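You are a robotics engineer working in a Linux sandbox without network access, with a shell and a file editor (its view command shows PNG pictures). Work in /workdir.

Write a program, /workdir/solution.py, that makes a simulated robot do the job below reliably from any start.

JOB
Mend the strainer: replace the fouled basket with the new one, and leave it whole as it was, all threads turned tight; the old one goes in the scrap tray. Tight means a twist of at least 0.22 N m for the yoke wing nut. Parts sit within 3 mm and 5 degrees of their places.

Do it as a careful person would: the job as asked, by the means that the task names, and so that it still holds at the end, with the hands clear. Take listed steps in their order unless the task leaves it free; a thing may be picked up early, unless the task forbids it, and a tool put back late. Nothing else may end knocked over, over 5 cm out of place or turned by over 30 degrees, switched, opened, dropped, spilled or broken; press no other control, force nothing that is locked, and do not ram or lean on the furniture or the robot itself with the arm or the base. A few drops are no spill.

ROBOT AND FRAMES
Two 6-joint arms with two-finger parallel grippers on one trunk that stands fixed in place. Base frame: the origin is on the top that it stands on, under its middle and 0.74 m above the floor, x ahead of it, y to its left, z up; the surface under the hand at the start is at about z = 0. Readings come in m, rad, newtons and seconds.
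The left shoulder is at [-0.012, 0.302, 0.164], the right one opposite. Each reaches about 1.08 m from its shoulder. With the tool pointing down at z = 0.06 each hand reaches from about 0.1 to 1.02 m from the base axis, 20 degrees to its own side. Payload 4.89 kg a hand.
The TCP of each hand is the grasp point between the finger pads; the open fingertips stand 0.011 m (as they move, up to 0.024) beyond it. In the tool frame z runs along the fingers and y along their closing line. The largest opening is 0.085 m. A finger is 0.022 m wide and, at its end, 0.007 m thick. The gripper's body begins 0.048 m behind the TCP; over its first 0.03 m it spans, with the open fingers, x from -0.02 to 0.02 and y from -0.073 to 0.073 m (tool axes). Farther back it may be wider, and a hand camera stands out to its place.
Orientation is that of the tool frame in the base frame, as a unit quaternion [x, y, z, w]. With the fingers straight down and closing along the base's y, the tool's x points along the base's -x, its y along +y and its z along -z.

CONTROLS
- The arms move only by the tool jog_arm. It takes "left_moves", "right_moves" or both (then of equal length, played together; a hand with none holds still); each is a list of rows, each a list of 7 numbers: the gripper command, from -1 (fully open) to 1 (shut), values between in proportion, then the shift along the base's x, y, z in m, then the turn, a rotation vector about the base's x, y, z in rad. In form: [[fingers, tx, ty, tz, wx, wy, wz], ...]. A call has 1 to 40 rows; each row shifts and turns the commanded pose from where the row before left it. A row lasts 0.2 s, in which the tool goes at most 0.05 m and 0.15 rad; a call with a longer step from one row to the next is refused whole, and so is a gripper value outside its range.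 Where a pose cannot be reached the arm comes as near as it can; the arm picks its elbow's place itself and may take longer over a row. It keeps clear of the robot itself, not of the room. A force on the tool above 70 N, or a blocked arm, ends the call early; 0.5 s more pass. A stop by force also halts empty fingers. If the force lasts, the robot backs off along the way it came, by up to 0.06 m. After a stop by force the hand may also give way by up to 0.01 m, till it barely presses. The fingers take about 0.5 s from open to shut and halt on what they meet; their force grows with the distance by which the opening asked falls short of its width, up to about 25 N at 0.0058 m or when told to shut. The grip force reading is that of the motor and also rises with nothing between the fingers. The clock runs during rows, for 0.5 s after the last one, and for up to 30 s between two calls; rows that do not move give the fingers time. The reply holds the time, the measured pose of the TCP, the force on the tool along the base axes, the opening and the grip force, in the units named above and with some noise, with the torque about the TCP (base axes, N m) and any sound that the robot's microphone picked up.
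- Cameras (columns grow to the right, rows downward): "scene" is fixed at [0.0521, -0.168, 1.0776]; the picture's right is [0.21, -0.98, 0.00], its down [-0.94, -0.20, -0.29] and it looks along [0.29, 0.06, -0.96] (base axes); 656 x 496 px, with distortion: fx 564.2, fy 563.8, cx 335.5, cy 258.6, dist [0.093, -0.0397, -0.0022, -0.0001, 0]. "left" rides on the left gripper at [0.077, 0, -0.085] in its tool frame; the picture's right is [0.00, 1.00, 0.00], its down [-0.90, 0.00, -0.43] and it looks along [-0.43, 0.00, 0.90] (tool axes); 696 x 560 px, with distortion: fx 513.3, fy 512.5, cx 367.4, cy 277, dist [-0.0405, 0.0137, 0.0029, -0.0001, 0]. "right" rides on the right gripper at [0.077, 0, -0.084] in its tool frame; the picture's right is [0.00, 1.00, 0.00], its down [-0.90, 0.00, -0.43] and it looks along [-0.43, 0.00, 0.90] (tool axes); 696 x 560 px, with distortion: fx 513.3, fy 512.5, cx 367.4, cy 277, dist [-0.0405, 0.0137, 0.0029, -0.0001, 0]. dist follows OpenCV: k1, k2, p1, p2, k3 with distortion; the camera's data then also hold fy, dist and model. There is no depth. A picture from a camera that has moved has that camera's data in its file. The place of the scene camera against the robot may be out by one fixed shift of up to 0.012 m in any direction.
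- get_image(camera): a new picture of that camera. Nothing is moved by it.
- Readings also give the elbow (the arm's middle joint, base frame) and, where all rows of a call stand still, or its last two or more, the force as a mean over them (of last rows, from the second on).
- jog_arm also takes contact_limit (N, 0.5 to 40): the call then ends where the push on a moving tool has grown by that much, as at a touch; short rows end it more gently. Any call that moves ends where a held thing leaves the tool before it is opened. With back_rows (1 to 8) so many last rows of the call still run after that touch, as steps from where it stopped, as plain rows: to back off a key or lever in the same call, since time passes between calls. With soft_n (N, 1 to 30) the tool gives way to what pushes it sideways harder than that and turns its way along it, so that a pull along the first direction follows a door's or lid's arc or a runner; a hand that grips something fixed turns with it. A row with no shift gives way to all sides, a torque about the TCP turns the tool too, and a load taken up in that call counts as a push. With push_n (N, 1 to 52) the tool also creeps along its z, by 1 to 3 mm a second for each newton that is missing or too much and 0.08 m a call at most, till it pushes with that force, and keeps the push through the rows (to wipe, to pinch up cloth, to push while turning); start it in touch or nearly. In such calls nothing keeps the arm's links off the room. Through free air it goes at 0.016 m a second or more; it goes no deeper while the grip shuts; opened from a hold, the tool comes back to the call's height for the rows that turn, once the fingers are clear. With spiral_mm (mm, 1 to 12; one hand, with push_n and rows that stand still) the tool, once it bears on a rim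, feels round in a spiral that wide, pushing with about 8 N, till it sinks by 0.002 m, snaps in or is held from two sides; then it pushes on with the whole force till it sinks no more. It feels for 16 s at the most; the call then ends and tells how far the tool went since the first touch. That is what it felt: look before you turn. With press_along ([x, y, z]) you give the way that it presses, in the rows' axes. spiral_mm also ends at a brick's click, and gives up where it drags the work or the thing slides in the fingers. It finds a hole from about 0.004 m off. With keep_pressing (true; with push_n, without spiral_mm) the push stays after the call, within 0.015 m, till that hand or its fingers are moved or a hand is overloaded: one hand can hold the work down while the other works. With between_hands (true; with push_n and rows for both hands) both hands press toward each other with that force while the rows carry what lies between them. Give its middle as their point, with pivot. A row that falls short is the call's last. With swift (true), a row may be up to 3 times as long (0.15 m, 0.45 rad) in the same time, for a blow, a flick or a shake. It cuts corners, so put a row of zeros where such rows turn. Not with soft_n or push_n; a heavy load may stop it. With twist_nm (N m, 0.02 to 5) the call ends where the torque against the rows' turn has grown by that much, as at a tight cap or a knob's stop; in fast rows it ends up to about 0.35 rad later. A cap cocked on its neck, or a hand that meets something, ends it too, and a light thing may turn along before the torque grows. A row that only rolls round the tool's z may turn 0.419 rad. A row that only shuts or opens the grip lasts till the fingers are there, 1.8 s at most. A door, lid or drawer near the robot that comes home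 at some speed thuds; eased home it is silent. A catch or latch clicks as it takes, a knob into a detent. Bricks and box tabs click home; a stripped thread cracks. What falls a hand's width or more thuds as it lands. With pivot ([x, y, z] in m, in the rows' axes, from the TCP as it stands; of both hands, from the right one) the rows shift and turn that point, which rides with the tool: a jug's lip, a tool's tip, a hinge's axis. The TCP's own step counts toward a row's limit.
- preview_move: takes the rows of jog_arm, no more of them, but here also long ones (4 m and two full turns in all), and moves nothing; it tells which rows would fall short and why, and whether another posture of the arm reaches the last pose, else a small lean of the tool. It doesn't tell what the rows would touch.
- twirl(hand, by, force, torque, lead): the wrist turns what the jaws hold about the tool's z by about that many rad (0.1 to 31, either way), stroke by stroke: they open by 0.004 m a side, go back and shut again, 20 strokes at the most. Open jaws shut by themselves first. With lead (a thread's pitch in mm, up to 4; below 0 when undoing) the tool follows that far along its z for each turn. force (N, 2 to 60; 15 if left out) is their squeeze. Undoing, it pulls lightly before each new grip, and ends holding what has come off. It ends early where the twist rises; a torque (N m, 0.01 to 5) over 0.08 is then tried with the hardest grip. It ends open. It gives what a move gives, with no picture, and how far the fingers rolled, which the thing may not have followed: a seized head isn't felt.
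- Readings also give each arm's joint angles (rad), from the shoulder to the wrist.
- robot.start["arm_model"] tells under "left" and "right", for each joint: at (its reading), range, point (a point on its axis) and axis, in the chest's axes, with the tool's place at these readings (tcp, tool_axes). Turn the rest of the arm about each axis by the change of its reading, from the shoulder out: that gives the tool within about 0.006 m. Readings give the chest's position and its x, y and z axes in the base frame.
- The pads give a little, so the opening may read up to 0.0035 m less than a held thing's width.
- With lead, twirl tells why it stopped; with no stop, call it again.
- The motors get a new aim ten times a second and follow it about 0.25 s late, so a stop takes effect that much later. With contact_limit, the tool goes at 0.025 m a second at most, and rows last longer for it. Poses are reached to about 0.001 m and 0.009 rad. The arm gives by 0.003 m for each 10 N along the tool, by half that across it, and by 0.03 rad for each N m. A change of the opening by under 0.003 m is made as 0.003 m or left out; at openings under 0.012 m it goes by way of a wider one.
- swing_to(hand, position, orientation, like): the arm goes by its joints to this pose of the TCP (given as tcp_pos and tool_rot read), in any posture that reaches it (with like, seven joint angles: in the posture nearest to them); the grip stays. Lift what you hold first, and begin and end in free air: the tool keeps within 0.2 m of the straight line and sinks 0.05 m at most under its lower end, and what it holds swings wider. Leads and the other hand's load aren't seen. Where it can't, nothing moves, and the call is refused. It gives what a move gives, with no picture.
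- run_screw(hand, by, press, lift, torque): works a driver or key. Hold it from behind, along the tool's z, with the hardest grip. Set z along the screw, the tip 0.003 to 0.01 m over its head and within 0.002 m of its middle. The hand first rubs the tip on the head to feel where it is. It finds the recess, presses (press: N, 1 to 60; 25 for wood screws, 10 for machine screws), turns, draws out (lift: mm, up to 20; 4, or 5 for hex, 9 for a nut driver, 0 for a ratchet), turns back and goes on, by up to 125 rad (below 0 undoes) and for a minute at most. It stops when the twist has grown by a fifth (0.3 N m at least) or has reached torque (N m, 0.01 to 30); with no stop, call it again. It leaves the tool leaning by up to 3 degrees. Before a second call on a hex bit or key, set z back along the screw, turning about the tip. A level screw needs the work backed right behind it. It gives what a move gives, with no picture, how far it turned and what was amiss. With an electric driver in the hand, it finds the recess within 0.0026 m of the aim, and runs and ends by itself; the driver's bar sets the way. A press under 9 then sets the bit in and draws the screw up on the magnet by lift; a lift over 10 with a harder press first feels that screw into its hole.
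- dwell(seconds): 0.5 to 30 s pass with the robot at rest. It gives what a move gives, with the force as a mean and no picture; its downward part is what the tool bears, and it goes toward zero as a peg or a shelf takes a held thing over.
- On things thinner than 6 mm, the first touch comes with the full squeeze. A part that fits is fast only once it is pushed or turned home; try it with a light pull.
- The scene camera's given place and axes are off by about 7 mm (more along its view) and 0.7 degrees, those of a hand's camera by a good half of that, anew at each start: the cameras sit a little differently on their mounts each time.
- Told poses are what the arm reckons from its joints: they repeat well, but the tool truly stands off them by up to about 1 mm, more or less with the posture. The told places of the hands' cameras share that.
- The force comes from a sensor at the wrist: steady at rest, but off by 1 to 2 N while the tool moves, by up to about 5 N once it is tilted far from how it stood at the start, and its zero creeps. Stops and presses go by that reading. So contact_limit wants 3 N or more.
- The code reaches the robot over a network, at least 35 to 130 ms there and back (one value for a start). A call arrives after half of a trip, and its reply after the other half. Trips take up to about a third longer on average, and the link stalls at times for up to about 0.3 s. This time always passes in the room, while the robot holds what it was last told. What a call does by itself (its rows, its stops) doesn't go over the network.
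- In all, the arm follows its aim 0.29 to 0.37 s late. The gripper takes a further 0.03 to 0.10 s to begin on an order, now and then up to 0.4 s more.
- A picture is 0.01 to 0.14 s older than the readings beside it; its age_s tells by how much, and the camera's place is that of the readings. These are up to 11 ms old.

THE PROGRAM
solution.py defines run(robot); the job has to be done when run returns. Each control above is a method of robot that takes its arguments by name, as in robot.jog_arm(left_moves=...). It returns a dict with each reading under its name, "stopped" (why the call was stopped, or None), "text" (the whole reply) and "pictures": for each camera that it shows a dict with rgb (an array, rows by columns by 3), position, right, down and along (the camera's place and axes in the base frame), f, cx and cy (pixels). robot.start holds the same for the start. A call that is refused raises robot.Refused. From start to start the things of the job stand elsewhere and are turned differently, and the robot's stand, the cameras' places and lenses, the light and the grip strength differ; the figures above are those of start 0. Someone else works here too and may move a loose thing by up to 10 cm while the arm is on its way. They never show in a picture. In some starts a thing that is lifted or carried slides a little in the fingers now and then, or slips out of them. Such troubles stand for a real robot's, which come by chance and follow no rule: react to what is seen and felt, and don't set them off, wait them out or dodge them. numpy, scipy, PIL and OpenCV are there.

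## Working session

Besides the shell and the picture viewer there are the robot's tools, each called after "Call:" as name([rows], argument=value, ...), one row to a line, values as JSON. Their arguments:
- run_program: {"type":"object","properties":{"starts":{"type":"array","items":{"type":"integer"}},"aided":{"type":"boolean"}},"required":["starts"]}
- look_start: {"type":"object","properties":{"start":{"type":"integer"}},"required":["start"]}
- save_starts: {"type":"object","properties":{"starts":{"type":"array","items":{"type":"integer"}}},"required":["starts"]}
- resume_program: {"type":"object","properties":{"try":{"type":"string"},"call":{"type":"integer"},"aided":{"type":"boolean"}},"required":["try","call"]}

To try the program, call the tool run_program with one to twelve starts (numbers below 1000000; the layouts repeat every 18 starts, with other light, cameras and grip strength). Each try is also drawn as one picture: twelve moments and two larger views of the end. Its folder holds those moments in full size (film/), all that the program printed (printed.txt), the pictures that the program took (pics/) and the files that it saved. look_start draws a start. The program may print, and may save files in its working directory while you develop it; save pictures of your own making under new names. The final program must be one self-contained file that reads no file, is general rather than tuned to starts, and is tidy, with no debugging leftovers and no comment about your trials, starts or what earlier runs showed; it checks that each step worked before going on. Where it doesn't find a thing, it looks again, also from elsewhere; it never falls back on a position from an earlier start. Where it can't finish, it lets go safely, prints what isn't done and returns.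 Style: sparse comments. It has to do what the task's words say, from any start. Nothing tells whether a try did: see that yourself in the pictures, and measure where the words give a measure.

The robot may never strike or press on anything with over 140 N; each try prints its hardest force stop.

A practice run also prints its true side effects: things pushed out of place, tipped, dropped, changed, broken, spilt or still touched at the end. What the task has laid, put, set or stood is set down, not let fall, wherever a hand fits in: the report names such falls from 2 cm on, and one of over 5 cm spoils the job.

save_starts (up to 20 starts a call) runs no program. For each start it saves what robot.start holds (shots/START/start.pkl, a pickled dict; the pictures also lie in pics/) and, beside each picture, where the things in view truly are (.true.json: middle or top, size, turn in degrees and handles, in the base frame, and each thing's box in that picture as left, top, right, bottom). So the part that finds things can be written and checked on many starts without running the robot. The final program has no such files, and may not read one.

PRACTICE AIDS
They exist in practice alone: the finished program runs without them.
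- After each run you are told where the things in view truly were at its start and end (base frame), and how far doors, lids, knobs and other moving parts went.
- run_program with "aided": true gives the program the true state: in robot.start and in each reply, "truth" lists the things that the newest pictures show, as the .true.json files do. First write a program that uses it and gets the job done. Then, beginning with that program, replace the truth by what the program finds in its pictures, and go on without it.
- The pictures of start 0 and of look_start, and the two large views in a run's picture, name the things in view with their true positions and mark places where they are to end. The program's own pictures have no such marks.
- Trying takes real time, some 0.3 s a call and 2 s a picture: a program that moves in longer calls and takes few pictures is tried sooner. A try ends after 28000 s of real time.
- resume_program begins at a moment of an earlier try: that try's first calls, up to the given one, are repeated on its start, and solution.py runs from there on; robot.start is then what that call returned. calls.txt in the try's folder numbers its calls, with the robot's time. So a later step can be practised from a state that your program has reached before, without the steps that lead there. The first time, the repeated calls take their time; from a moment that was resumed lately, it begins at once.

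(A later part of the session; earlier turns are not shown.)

Call:
run_program(starts=[186,187,188,189,190,191,192,193,194,195], aided=false)

```text
start 186: the program ran to its end; ended at 829 s after 420 calls; force stops 0; side effects: none; picture: runs/043_start186/film.png
truly, at the start (base frame, m): strainer pot middle [0.199, -0.154, 0.094], turned -79.0 degrees; new basket middle [0.272, -0.334, 0.061], turned 177.0 degrees; strainer lid middle [0.199, -0.154, 0.139], turned -79.0 degrees; clamp yoke middle [0.199, -0.154, 0.165], turned -79.0 degrees; yoke wing nut middle [0.189, -0.097, 0.183], turned -79.0 degrees; yoke wing nut middle [0.21, -0.211, 0.183], turned -79.0 degrees; scrap tray top [0.243, 0.154, 0.004], turned -104.0 degrees; leaflet middle [0.532, -0.018, 0.133], turned -77.0 degrees
truly, at the end (base frame, m): strainer pot middle [0.199, -0.154, 0.094], turned -79.0 degrees; strainer lid middle [0.2, -0.154, 0.139], turned -85.0 degrees; clamp yoke middle [0.2, -0.153, 0.165], turned -79.0 degrees; yoke wing nut middle [0.189, -0.097, 0.183], turned 129.0 degrees; yoke wing nut middle [0.21, -0.211, 0.183], turned 106.0 degrees; fouled basket middle [0.243, 0.154, 0.065], turned -110.0 degrees; scrap tray middle [0.243, 0.154, 0.015], turned -104.0 degrees; leaflet middle [0.532, -0.018, 0.133], turned -77.0 degrees
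scrap: the tray has moved

start 187: the program ran to its end; ended at 878 s after 425 calls; force stops 0; side effects: none; picture: runs/043_start187/film.png
truly, at the start (base frame, m): strainer pot middle [0.087, -0.153, 0.094], turned -166.0 degrees; new basket middle [0.26, -0.342, 0.061], turned 25.0 degrees; strainer lid middle [0.087, -0.152, 0.139], turned -166.0 degrees; clamp yoke middle [0.087, -0.154, 0.165], turned -166.0 degrees; yoke wing nut middle [0.144, -0.139, 0.183], turned -166.0 degrees; yoke wing nut middle [0.031, -0.167, 0.183], turned -166.0 degrees; scrap tray top [0.239, 0.119, 0.004], turned -108.0 degrees; acetone bottle middle [0.522, -0.75, 0.11], turned -110.0 degrees; leaflet middle [0.455, -0.235, 0.133], turned -97.0 degrees; scrap tray middle [0.239, 0.119, 0.015], turned -108.0 degrees
truly, at the end (base frame, m): strainer pot middle [0.087, -0.154, 0.094], turned -166.0 degrees; new basket middle [0.087, -0.153, 0.085], turned 14.0 degrees; strainer lid middle [0.087, -0.154, 0.139], turned -166.0 degrees; clamp yoke middle [0.088, -0.153, 0.165], turned -166.0 degrees; yoke wing nut middle [0.143, -0.14, 0.183], turned -71.0 degrees; fouled basket middle [0.233, 0.119, 0.065], turned -137.0 degrees; scrap tray middle [0.239, 0.119, 0.015], turned -108.0 degrees
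remove: stopped in row 5 (right hand): the held thing left the tool; the commanded pose is now the measured one

start 188: the program ran to its end; ended at 787 s after 410 calls; force stops 0; side effects: none; picture: runs/043_start188/film.png
truly, at the start (base frame, m): strainer pot middle [0.144, -0.154, 0.094], turned -93.0 degrees; new basket middle [0.325, -0.236, 0.061], turned -120.0 degrees; strainer lid middle [0.145, -0.153, 0.139], turned -93.0 degrees; clamp yoke middle [0.143, -0.155, 0.165], turned -93.0 degrees; yoke wing nut middle [0.147, -0.096, 0.183], turned -93.0 degrees; yoke wing nut middle [0.141, -0.212, 0.183], turned -94.0 degrees; scrap tray top [0.334, 0.104, 0.004], turned -54.0 degrees; leaflet middle [0.592, -0.084, 0.133], turned -92.0 degrees; scrap tray middle [0.334, 0.104, 0.015], turned -54.0 degrees
truly, at the end (base frame, m): strainer pot middle [0.144, -0.154, 0.094], turned -93.0 degrees; new basket middle [0.144, -0.155, 0.085], turned -92.0 degrees; strainer lid middle [0.145, -0.155, 0.139], turned -94.0 degrees; clamp yoke middle [0.145, -0.155, 0.165], turned -93.0 degrees; yoke wing nut middle [0.147, -0.096, 0.183], turned 114.0 degrees; yoke wing nut middle [0.141, -0.212, 0.183], turned 117.0 degrees; fouled basket middle [0.334, 0.114, 0.065], turned -122.0 degrees; scrap tray top [0.334, 0.104, 0.004], turned -54.0 degrees; scrap tray middle [0.334, 0.104, 0.015], turned -54.0 degrees; leaflet middle [0.592, -0.084, 0.133], turned -92.0 degrees

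start 189: the program ran to its end; ended at 778 s after 413 calls; force stops 0; side effects: none; picture: runs/043_start189/film.png
truly, at the start (base frame, m): strainer pot middle [0.366, -0.132, 0.094], turned -70.0 degrees; new basket middle [0.285, -0.414, 0.061], turned 60.0 degrees; strainer lid middle [0.366, -0.132, 0.139], turned -70.0 degrees; clamp yoke middle [0.366, -0.132, 0.165], turned -70.0 degrees; yoke wing nut middle [0.347, -0.077, 0.183], turned -70.0 degrees; yoke wing nut middle [0.386, -0.187, 0.183], turned -70.0 degrees; scrap tray top [0.248, 0.129, 0.004], turned -64.0 degrees
truly, at the end (base frame, m): strainer pot middle [0.365, -0.132, 0.094], turned -70.0 degrees; strainer lid middle [0.366, -0.132, 0.139], turned -70.0 degrees; clamp yoke middle [0.365, -0.132, 0.165], turned -70.0 degrees; yoke wing nut middle [0.346, -0.078, 0.183], turned 119.0 degrees; fouled basket middle [0.247, 0.129, 0.065], turned -102.0 degrees; scrap tray top [0.248, 0.129, 0.004], turned -64.0 degrees; scrap tray middle [0.248, 0.129, 0.015], turned -64.0 degrees
scrap: the tray has moved

start 190: the program ran to its end; ended at 901 s after 466 calls; force stops 0; side effects: none; picture: runs/043_start190/film.png
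truly, at the start (base frame, m): strainer pot middle [0.191, -0.164, 0.094], turned -63.0 degrees; new basket middle [0.193, -0.351, 0.061], turned 121.0 degrees; strainer lid middle [0.191, -0.164, 0.139], turned -63.0 degrees; clamp yoke middle [0.191, -0.164, 0.165], turned -63.0 degrees; yoke wing nut middle [0.165, -0.112, 0.183], turned -63.0 degrees; yoke wing nut middle [0.218, -0.215, 0.183], turned -63.0 degrees; leaflet middle [0.474, -0.181, 0.133], turned -100.0 degrees
truly, at the end (base frame, m): strainer pot middle [0.19, -0.165, 0.094], turned -63.0 degrees; strainer lid middle [0.191, -0.164, 0.139], turned -64.0 degrees; clamp yoke middle [0.191, -0.165, 0.165], turned -63.0 degrees; yoke wing nut middle [0.164, -0.113, 0.183], turned 120.0 degrees; fouled basket middle [0.255, 0.152, 0.065], turned -124.0 degrees; scrap tray middle [0.252, 0.143, 0.015], turned -89.0 degrees; leaflet middle [0.474, -0.181, 0.133], turned -100.0 degrees
install: the new basket is not in its place yet

start 191: the program ran to its end; ended at 777 s after 414 calls; force stops 0; side effects: none; picture: runs/043_start191/film.png
truly, at the start (base frame, m): strainer pot middle [0.204, -0.165, 0.094], turned -107.0 degrees; new basket middle [0.366, -0.075, 0.061], turned 125.0 degrees; strainer lid middle [0.204, -0.165, 0.139], turned -107.0 degrees; clamp yoke middle [0.204, -0.165, 0.165], turned -107.0 degrees; yoke wing nut middle [0.221, -0.11, 0.183], turned -107.0 degrees; yoke wing nut middle [0.187, -0.221, 0.183], turned -107.0 degrees; scrap tray top [0.36, 0.139, 0.004], turned -93.0 degrees; leaflet middle [0.598, -0.156, 0.133], turned -92.0 degrees
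truly, at the end (base frame, m): strainer pot middle [0.204, -0.166, 0.094], turned -107.0 degrees; new basket middle [0.205, -0.166, 0.085], turned -107.0 degrees; strainer lid middle [0.205, -0.166, 0.139], turned -107.0 degrees; clamp yoke middle [0.205, -0.166, 0.165], turned -107.0 degrees; yoke wing nut middle [0.221, -0.11, 0.183], turned 127.0 degrees; yoke wing nut middle [0.187, -0.221, 0.183], turned 98.0 degrees; fouled basket middle [0.36, 0.143, 0.065], turned -137.0 degrees; scrap tray top [0.36, 0.139, 0.004], turned -93.0 degrees; scrap tray middle [0.36, 0.139, 0.015], turned -93.0 degrees; leaflet middle [0.598, -0.156, 0.133], turned -92.0 degrees

start 192: the program ran to its end; ended at 1010 s after 531 calls; force stops 0; side effects: none; picture: runs/043_start192/film.png
truly, at the start (base frame, m): strainer pot middle [0.182, -0.187, 0.094], turned -158.0 degrees; new basket middle [0.295, -0.362, 0.061], turned 22.0 degrees; strainer lid middle [0.182, -0.186, 0.139], turned -158.0 degrees; clamp yoke middle [0.181, -0.188, 0.165], turned -158.0 degrees; yoke wing nut middle [0.235, -0.165, 0.183], turned -158.0 degrees; yoke wing nut middle [0.128, -0.209, 0.183], turned -158.0 degrees; scrap tray top [0.299, 0.111, 0.004], turned -82.0 degrees; leaflet middle [0.514, -0.064, 0.133], turned -91.0 degrees; scrap tray middle [0.299, 0.111, 0.015], turned -82.0 degrees
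truly, at the end (base frame, m): strainer pot middle [0.181, -0.187, 0.094], turned -158.0 degrees; strainer lid middle [0.181, -0.186, 0.139], turned -158.0 degrees; clamp yoke middle [0.182, -0.187, 0.165], turned -158.0 degrees; yoke wing nut middle [0.235, -0.165, 0.183], turned -81.0 degrees; yoke wing nut middle [0.128, -0.209, 0.183], turned -59.0 degrees; fouled basket middle [0.296, 0.118, 0.065], turned -127.0 degrees; scrap tray top [0.299, 0.111, 0.004], turned -82.0 degrees; scrap tray middle [0.299, 0.111, 0.015], turned -82.0 degrees; leaflet middle [0.514, -0.064, 0.133], turned -91.0 degrees
install: the new basket is not in its place yet
install: stopped in row 5 (right hand): the held thing left the tool; the commanded pose is now the measured one
install: the wing nut is not in its place yet

start 193: the program ran to its end; ended at 793 s after 413 calls; force stops 0; side effects: none; picture: runs/043_start193/film.png
truly, at the start (base frame, m): strainer pot middle [0.303, -0.094, 0.094], turned -55.0 degrees; new basket middle [0.396, -0.34, 0.061], turned 149.0 degrees; strainer lid middle [0.303, -0.094, 0.139], turned -55.0 degrees; clamp yoke middle [0.303, -0.094, 0.165], turned -55.0 degrees; yoke wing nut middle [0.27, -0.046, 0.183], turned -55.0 degrees; yoke wing nut middle [0.336, -0.141, 0.183], turned -55.0 degrees; scrap tray top [0.408, 0.132, 0.004], turned -91.0 degrees; leaflet middle [0.622, -0.075, 0.133], turned -88.0 degrees; scrap tray middle [0.408, 0.132, 0.015], turned -91.0 degrees; acetone bottle middle [0.672, -0.65, 0.11], turned -110.0 degrees
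truly, at the end (base frame, m): strainer pot middle [0.302, -0.094, 0.094], turned -55.0 degrees; strainer lid middle [0.303, -0.094, 0.139], turned -52.0 degrees; clamp yoke middle [0.303, -0.094, 0.165], turned -56.0 degrees; yoke wing nut middle [0.269, -0.047, 0.183], turned 108.0 degrees; yoke wing nut middle [0.336, -0.142, 0.183], turned 108.0 degrees; fouled basket middle [0.412, 0.134, 0.065], turned 36.0 degrees; scrap tray top [0.408, 0.132, 0.004], turned -91.0 degrees; scrap tray middle [0.408, 0.132, 0.015], turned -91.0 degrees; leaflet middle [0.622, -0.075, 0.133], turned -88.0 degrees

start 194: the program ran to its end; ended at 812 s after 414 calls; force stops 0; side effects: none; picture: runs/043_start194/film.png
truly, at the start (base frame, m): strainer pot middle [0.189, -0.042, 0.094], turned -117.0 degrees; new basket middle [0.271, -0.248, 0.061], turned -175.0 degrees; strainer lid middle [0.189, -0.042, 0.139], turned -117.0 degrees; clamp yoke middle [0.189, -0.042, 0.165], turned -117.0 degrees; yoke wing nut middle [0.215, 0.01, 0.183], turned -117.0 degrees; yoke wing nut middle [0.163, -0.094, 0.183], turned -117.0 degrees; scrap tray top [0.283, 0.22, 0.004], turned -130.0 degrees; leaflet middle [0.552, -0.003, 0.133], turned -97.0 degrees; scrap tray middle [0.283, 0.22, 0.015], turned -130.0 degrees
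truly, at the end (base frame, m): strainer pot middle [0.189, -0.042, 0.094], turned -117.0 degrees; strainer lid middle [0.19, -0.042, 0.139], turned -116.0 degrees; clamp yoke middle [0.189, -0.043, 0.165], turned -117.0 degrees; yoke wing nut middle [0.215, 0.009, 0.183], turned -43.0 degrees; yoke wing nut middle [0.163, -0.094, 0.183], turned 114.0 degrees; fouled basket middle [0.284, 0.224, 0.065], turned -117.0 degrees; scrap tray top [0.283, 0.22, 0.004], turned -130.0 degrees; scrap tray middle [0.283, 0.22, 0.015], turned -130.0 degrees; leaflet middle [0.552, -0.003, 0.133], turned -97.0 degrees

start 195: the program ran to its end; ended at 1654 s after 398 calls; force stops 0; side effects: none; picture: runs/043_start195/film.png
truly, at the start (base frame, m): strainer pot middle [0.167, -0.08, 0.094], turned -96.0 degrees; new basket middle [0.274, -0.349, 0.061], turned 177.0 degrees; strainer lid middle [0.167, -0.08, 0.139], turned -96.0 degrees; clamp yoke middle [0.167, -0.08, 0.165], turned -96.0 degrees; yoke wing nut middle [0.172, -0.022, 0.183], turned -96.0 degrees; yoke wing nut middle [0.161, -0.138, 0.183], turned -96.0 degrees; scrap tray top [0.111, 0.205, 0.004], turned -71.0 degrees; leaflet middle [0.398, -0.066, 0.133], turned -88.0 degrees
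truly, at the end (base frame, m): strainer pot middle [0.167, -0.08, 0.094], turned -96.0 degrees; new basket middle [0.167, -0.08, 0.085], turned -95.0 degrees; strainer lid middle [0.198, -0.172, 0.042], turned 166.0 degrees; clamp yoke middle [0.315, -0.49, 0.006], turned 145.0 degrees; yoke wing nut middle [0.276, 0.227, 0.012], turned 68.0 degrees; yoke wing nut middle [0.39, -0.356, 0.012], turned 55.0 degrees; fouled basket middle [0.112, 0.206, 0.065], turned -128.0 degrees; acetone bottle middle [0.572, -0.7, 0.11], turned -110.0 degrees
remove: the wing nut has left the fingers
remove: the wing nut does not turn
remove: the wing nut has left the fingers
scrap: the tray has moved
scrap: the fouled basket does not come to rest where it should
install: stopped in row 34 (right hand): the held thing left the tool; the commanded pose is now the measured one
install: the lid is not to be found
install: the lid is not to be found
install: the lid is not to be found
Not done: put on the lid; put on the yoke; put on the wing nut; put on the wing nut; tighten the wing nut; tighten the wing nut; check that the fouled basket is in the tray
```

```bash
cd /workdir; md5sum solution.py; ls runs | tail -12; cat dev/t30.py
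```

```text
b956ce50efe09514f7297e1d38a77b0b  solution.py
041_start183
042_start183
043_start186
043_start187
043_start188
043_start189
043_start190
043_start191
043_start192
043_start193
043_start194
043_start195
import sys, glob, numpy as np
from PIL import Image
rows=[]
for r in sys.argv[1:]:
    f=sorted(glob.glob(f'/workdir/runs/{r}/pics/*_right.png'), key=lambda s:int(s.split('/')[-1].split('_')[0]))
    ims=[np.array(Image.open(x).convert('RGB').resize((464,373))) for x in (f[-4],f[-3],f[-1])]
    rows.append(np.vstack(ims))
n=len(rows)
Image.fromarray(np.hstack(rows)).save('/workdir/pics/a.png')
```

```bash
cd /workdir; python3 dev/t30.py 043_start186 043_start187 043_start188 043_start189 043_start190; cp pics/a.png pics/end_a.png; python3 dev/t30.py 043_start191 043_start192 043_start193 043_start194; cp pics/a.png pics/end_b.png; python3 - <<'EOF'
import cv2, numpy as np, glob
names = sorted(glob.glob('/workdir/runs/043_start195/pics/*_right.png'), key=lambda s:int(s.split('/')[-1].split('_')[0]))
print(len(names))
tiles=[]
for n in names[-84:][::2]:
    im = cv2.resize(cv2.imread(n),(290,233)); cv2.putText(im,n.split('/')[-1][:3],(5,20),0,0.7,(0,255,255),2); tiles.append(im)
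while len(tiles)%7: tiles.append(np.zeros_like(tiles[0]))
cv2.imwrite('/workdir/pics/fail195.png', np.vstack([np.hstack(tiles[i:i+7]) for i in range(0,len(tiles),7)]))
EOF
```

```text
124
```

View /workdir/pics/end_a.png

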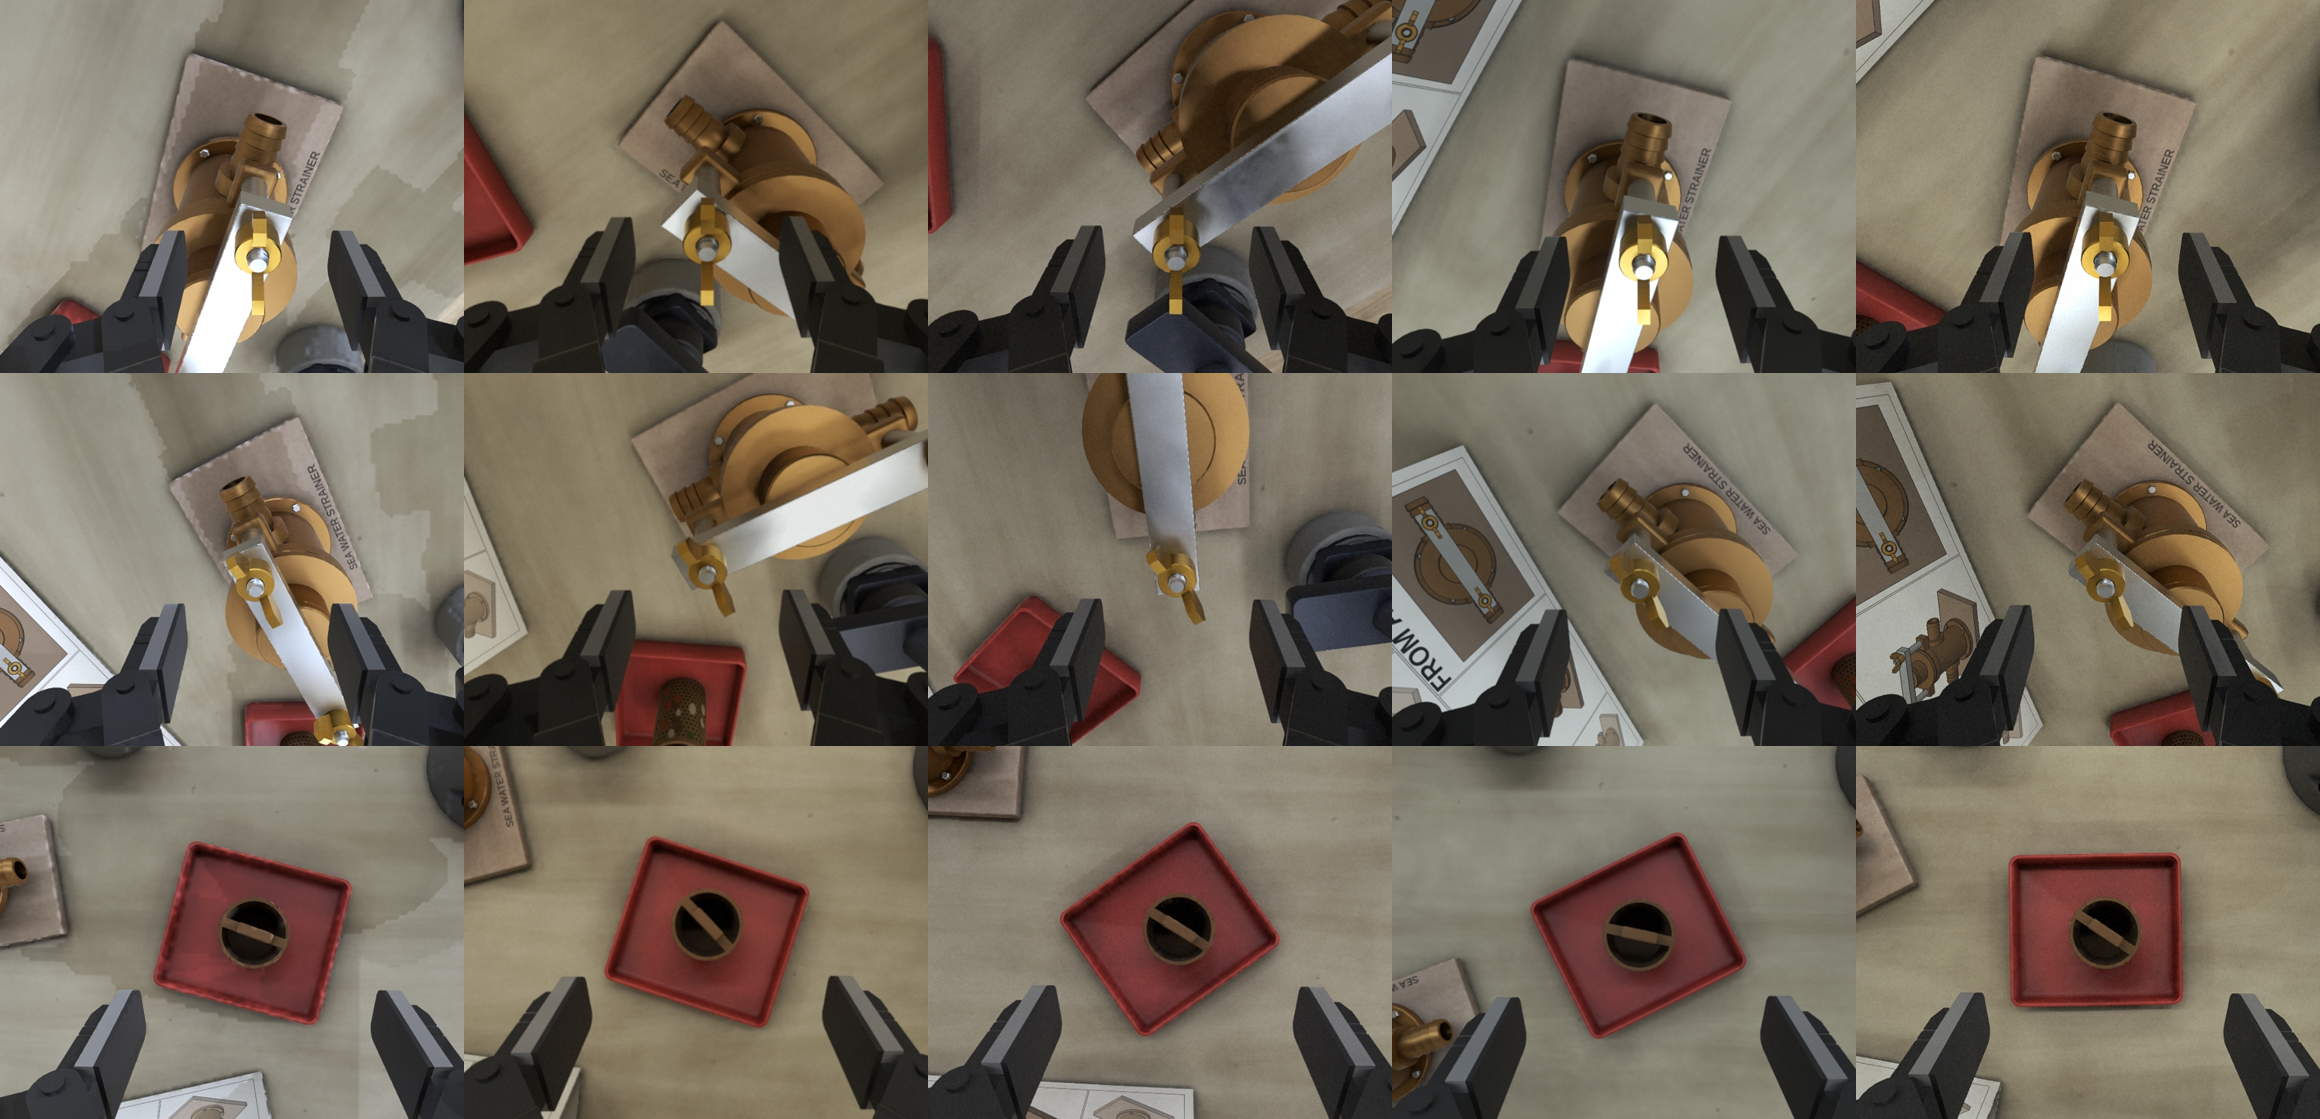

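View /workdir/pics/end_b.png

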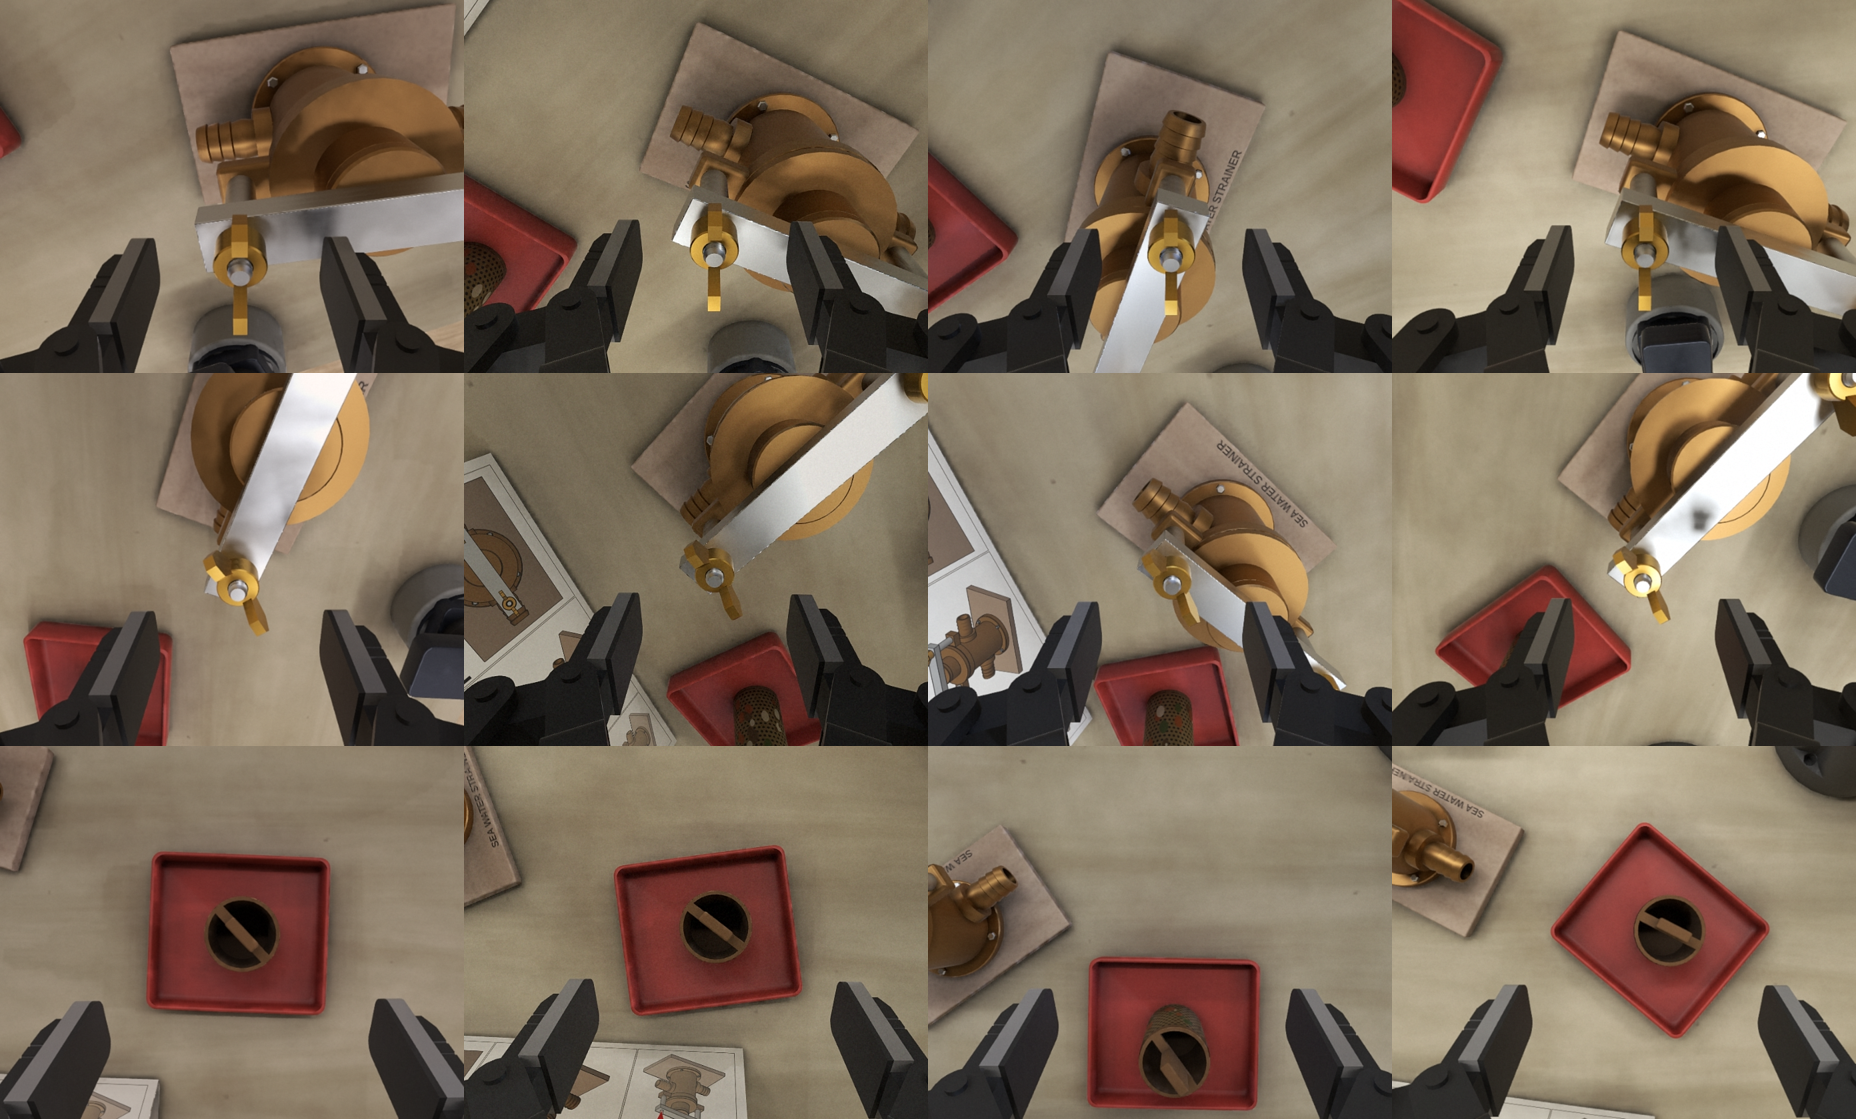

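View /workdir/pics/fail195.png

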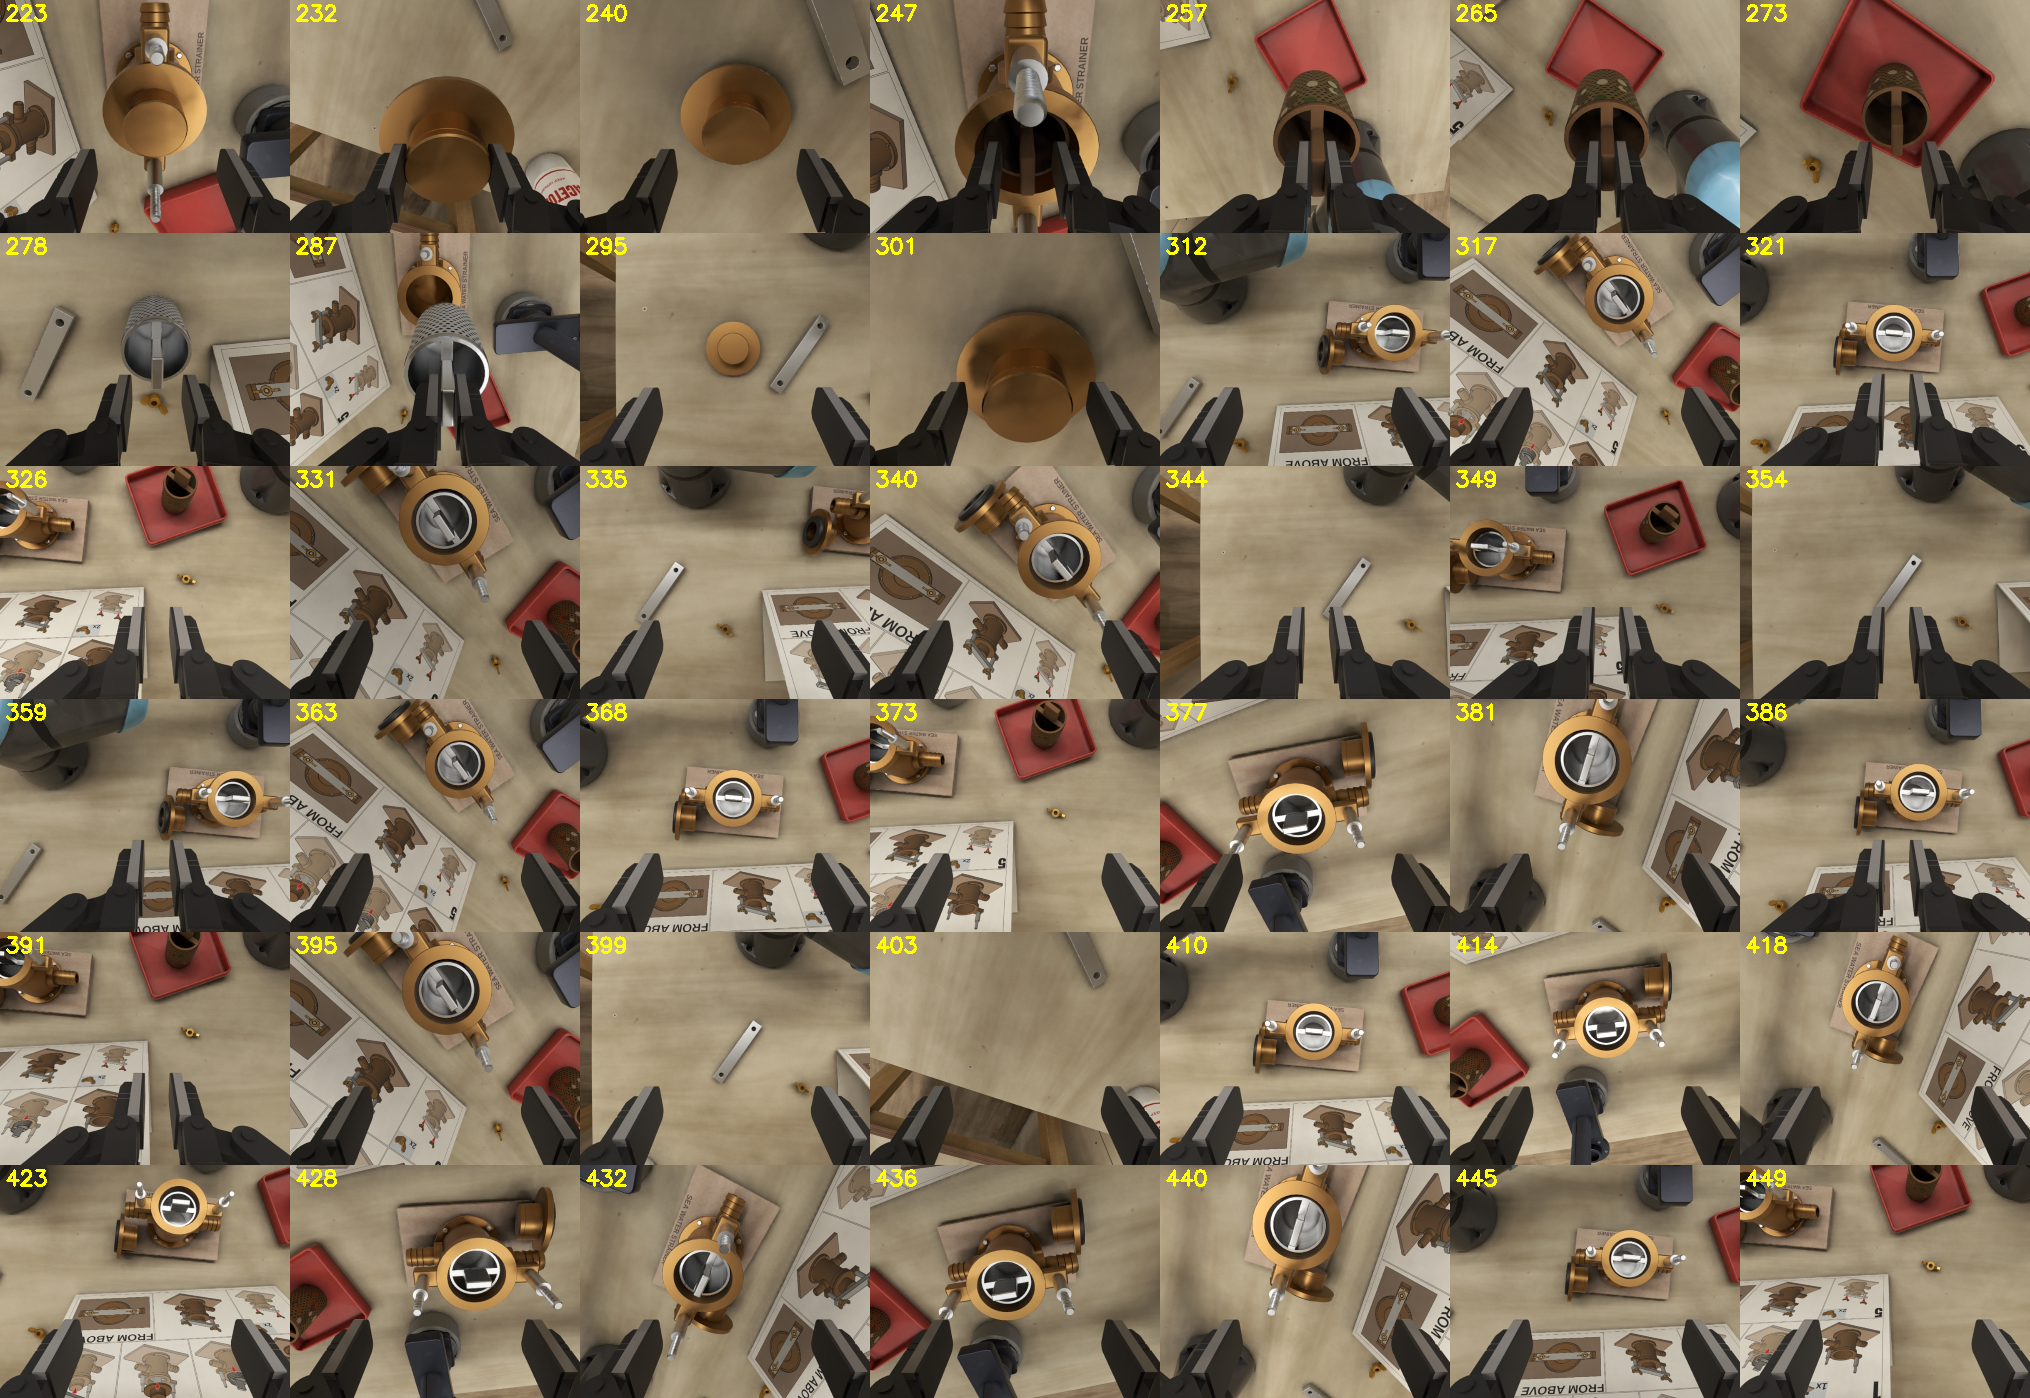

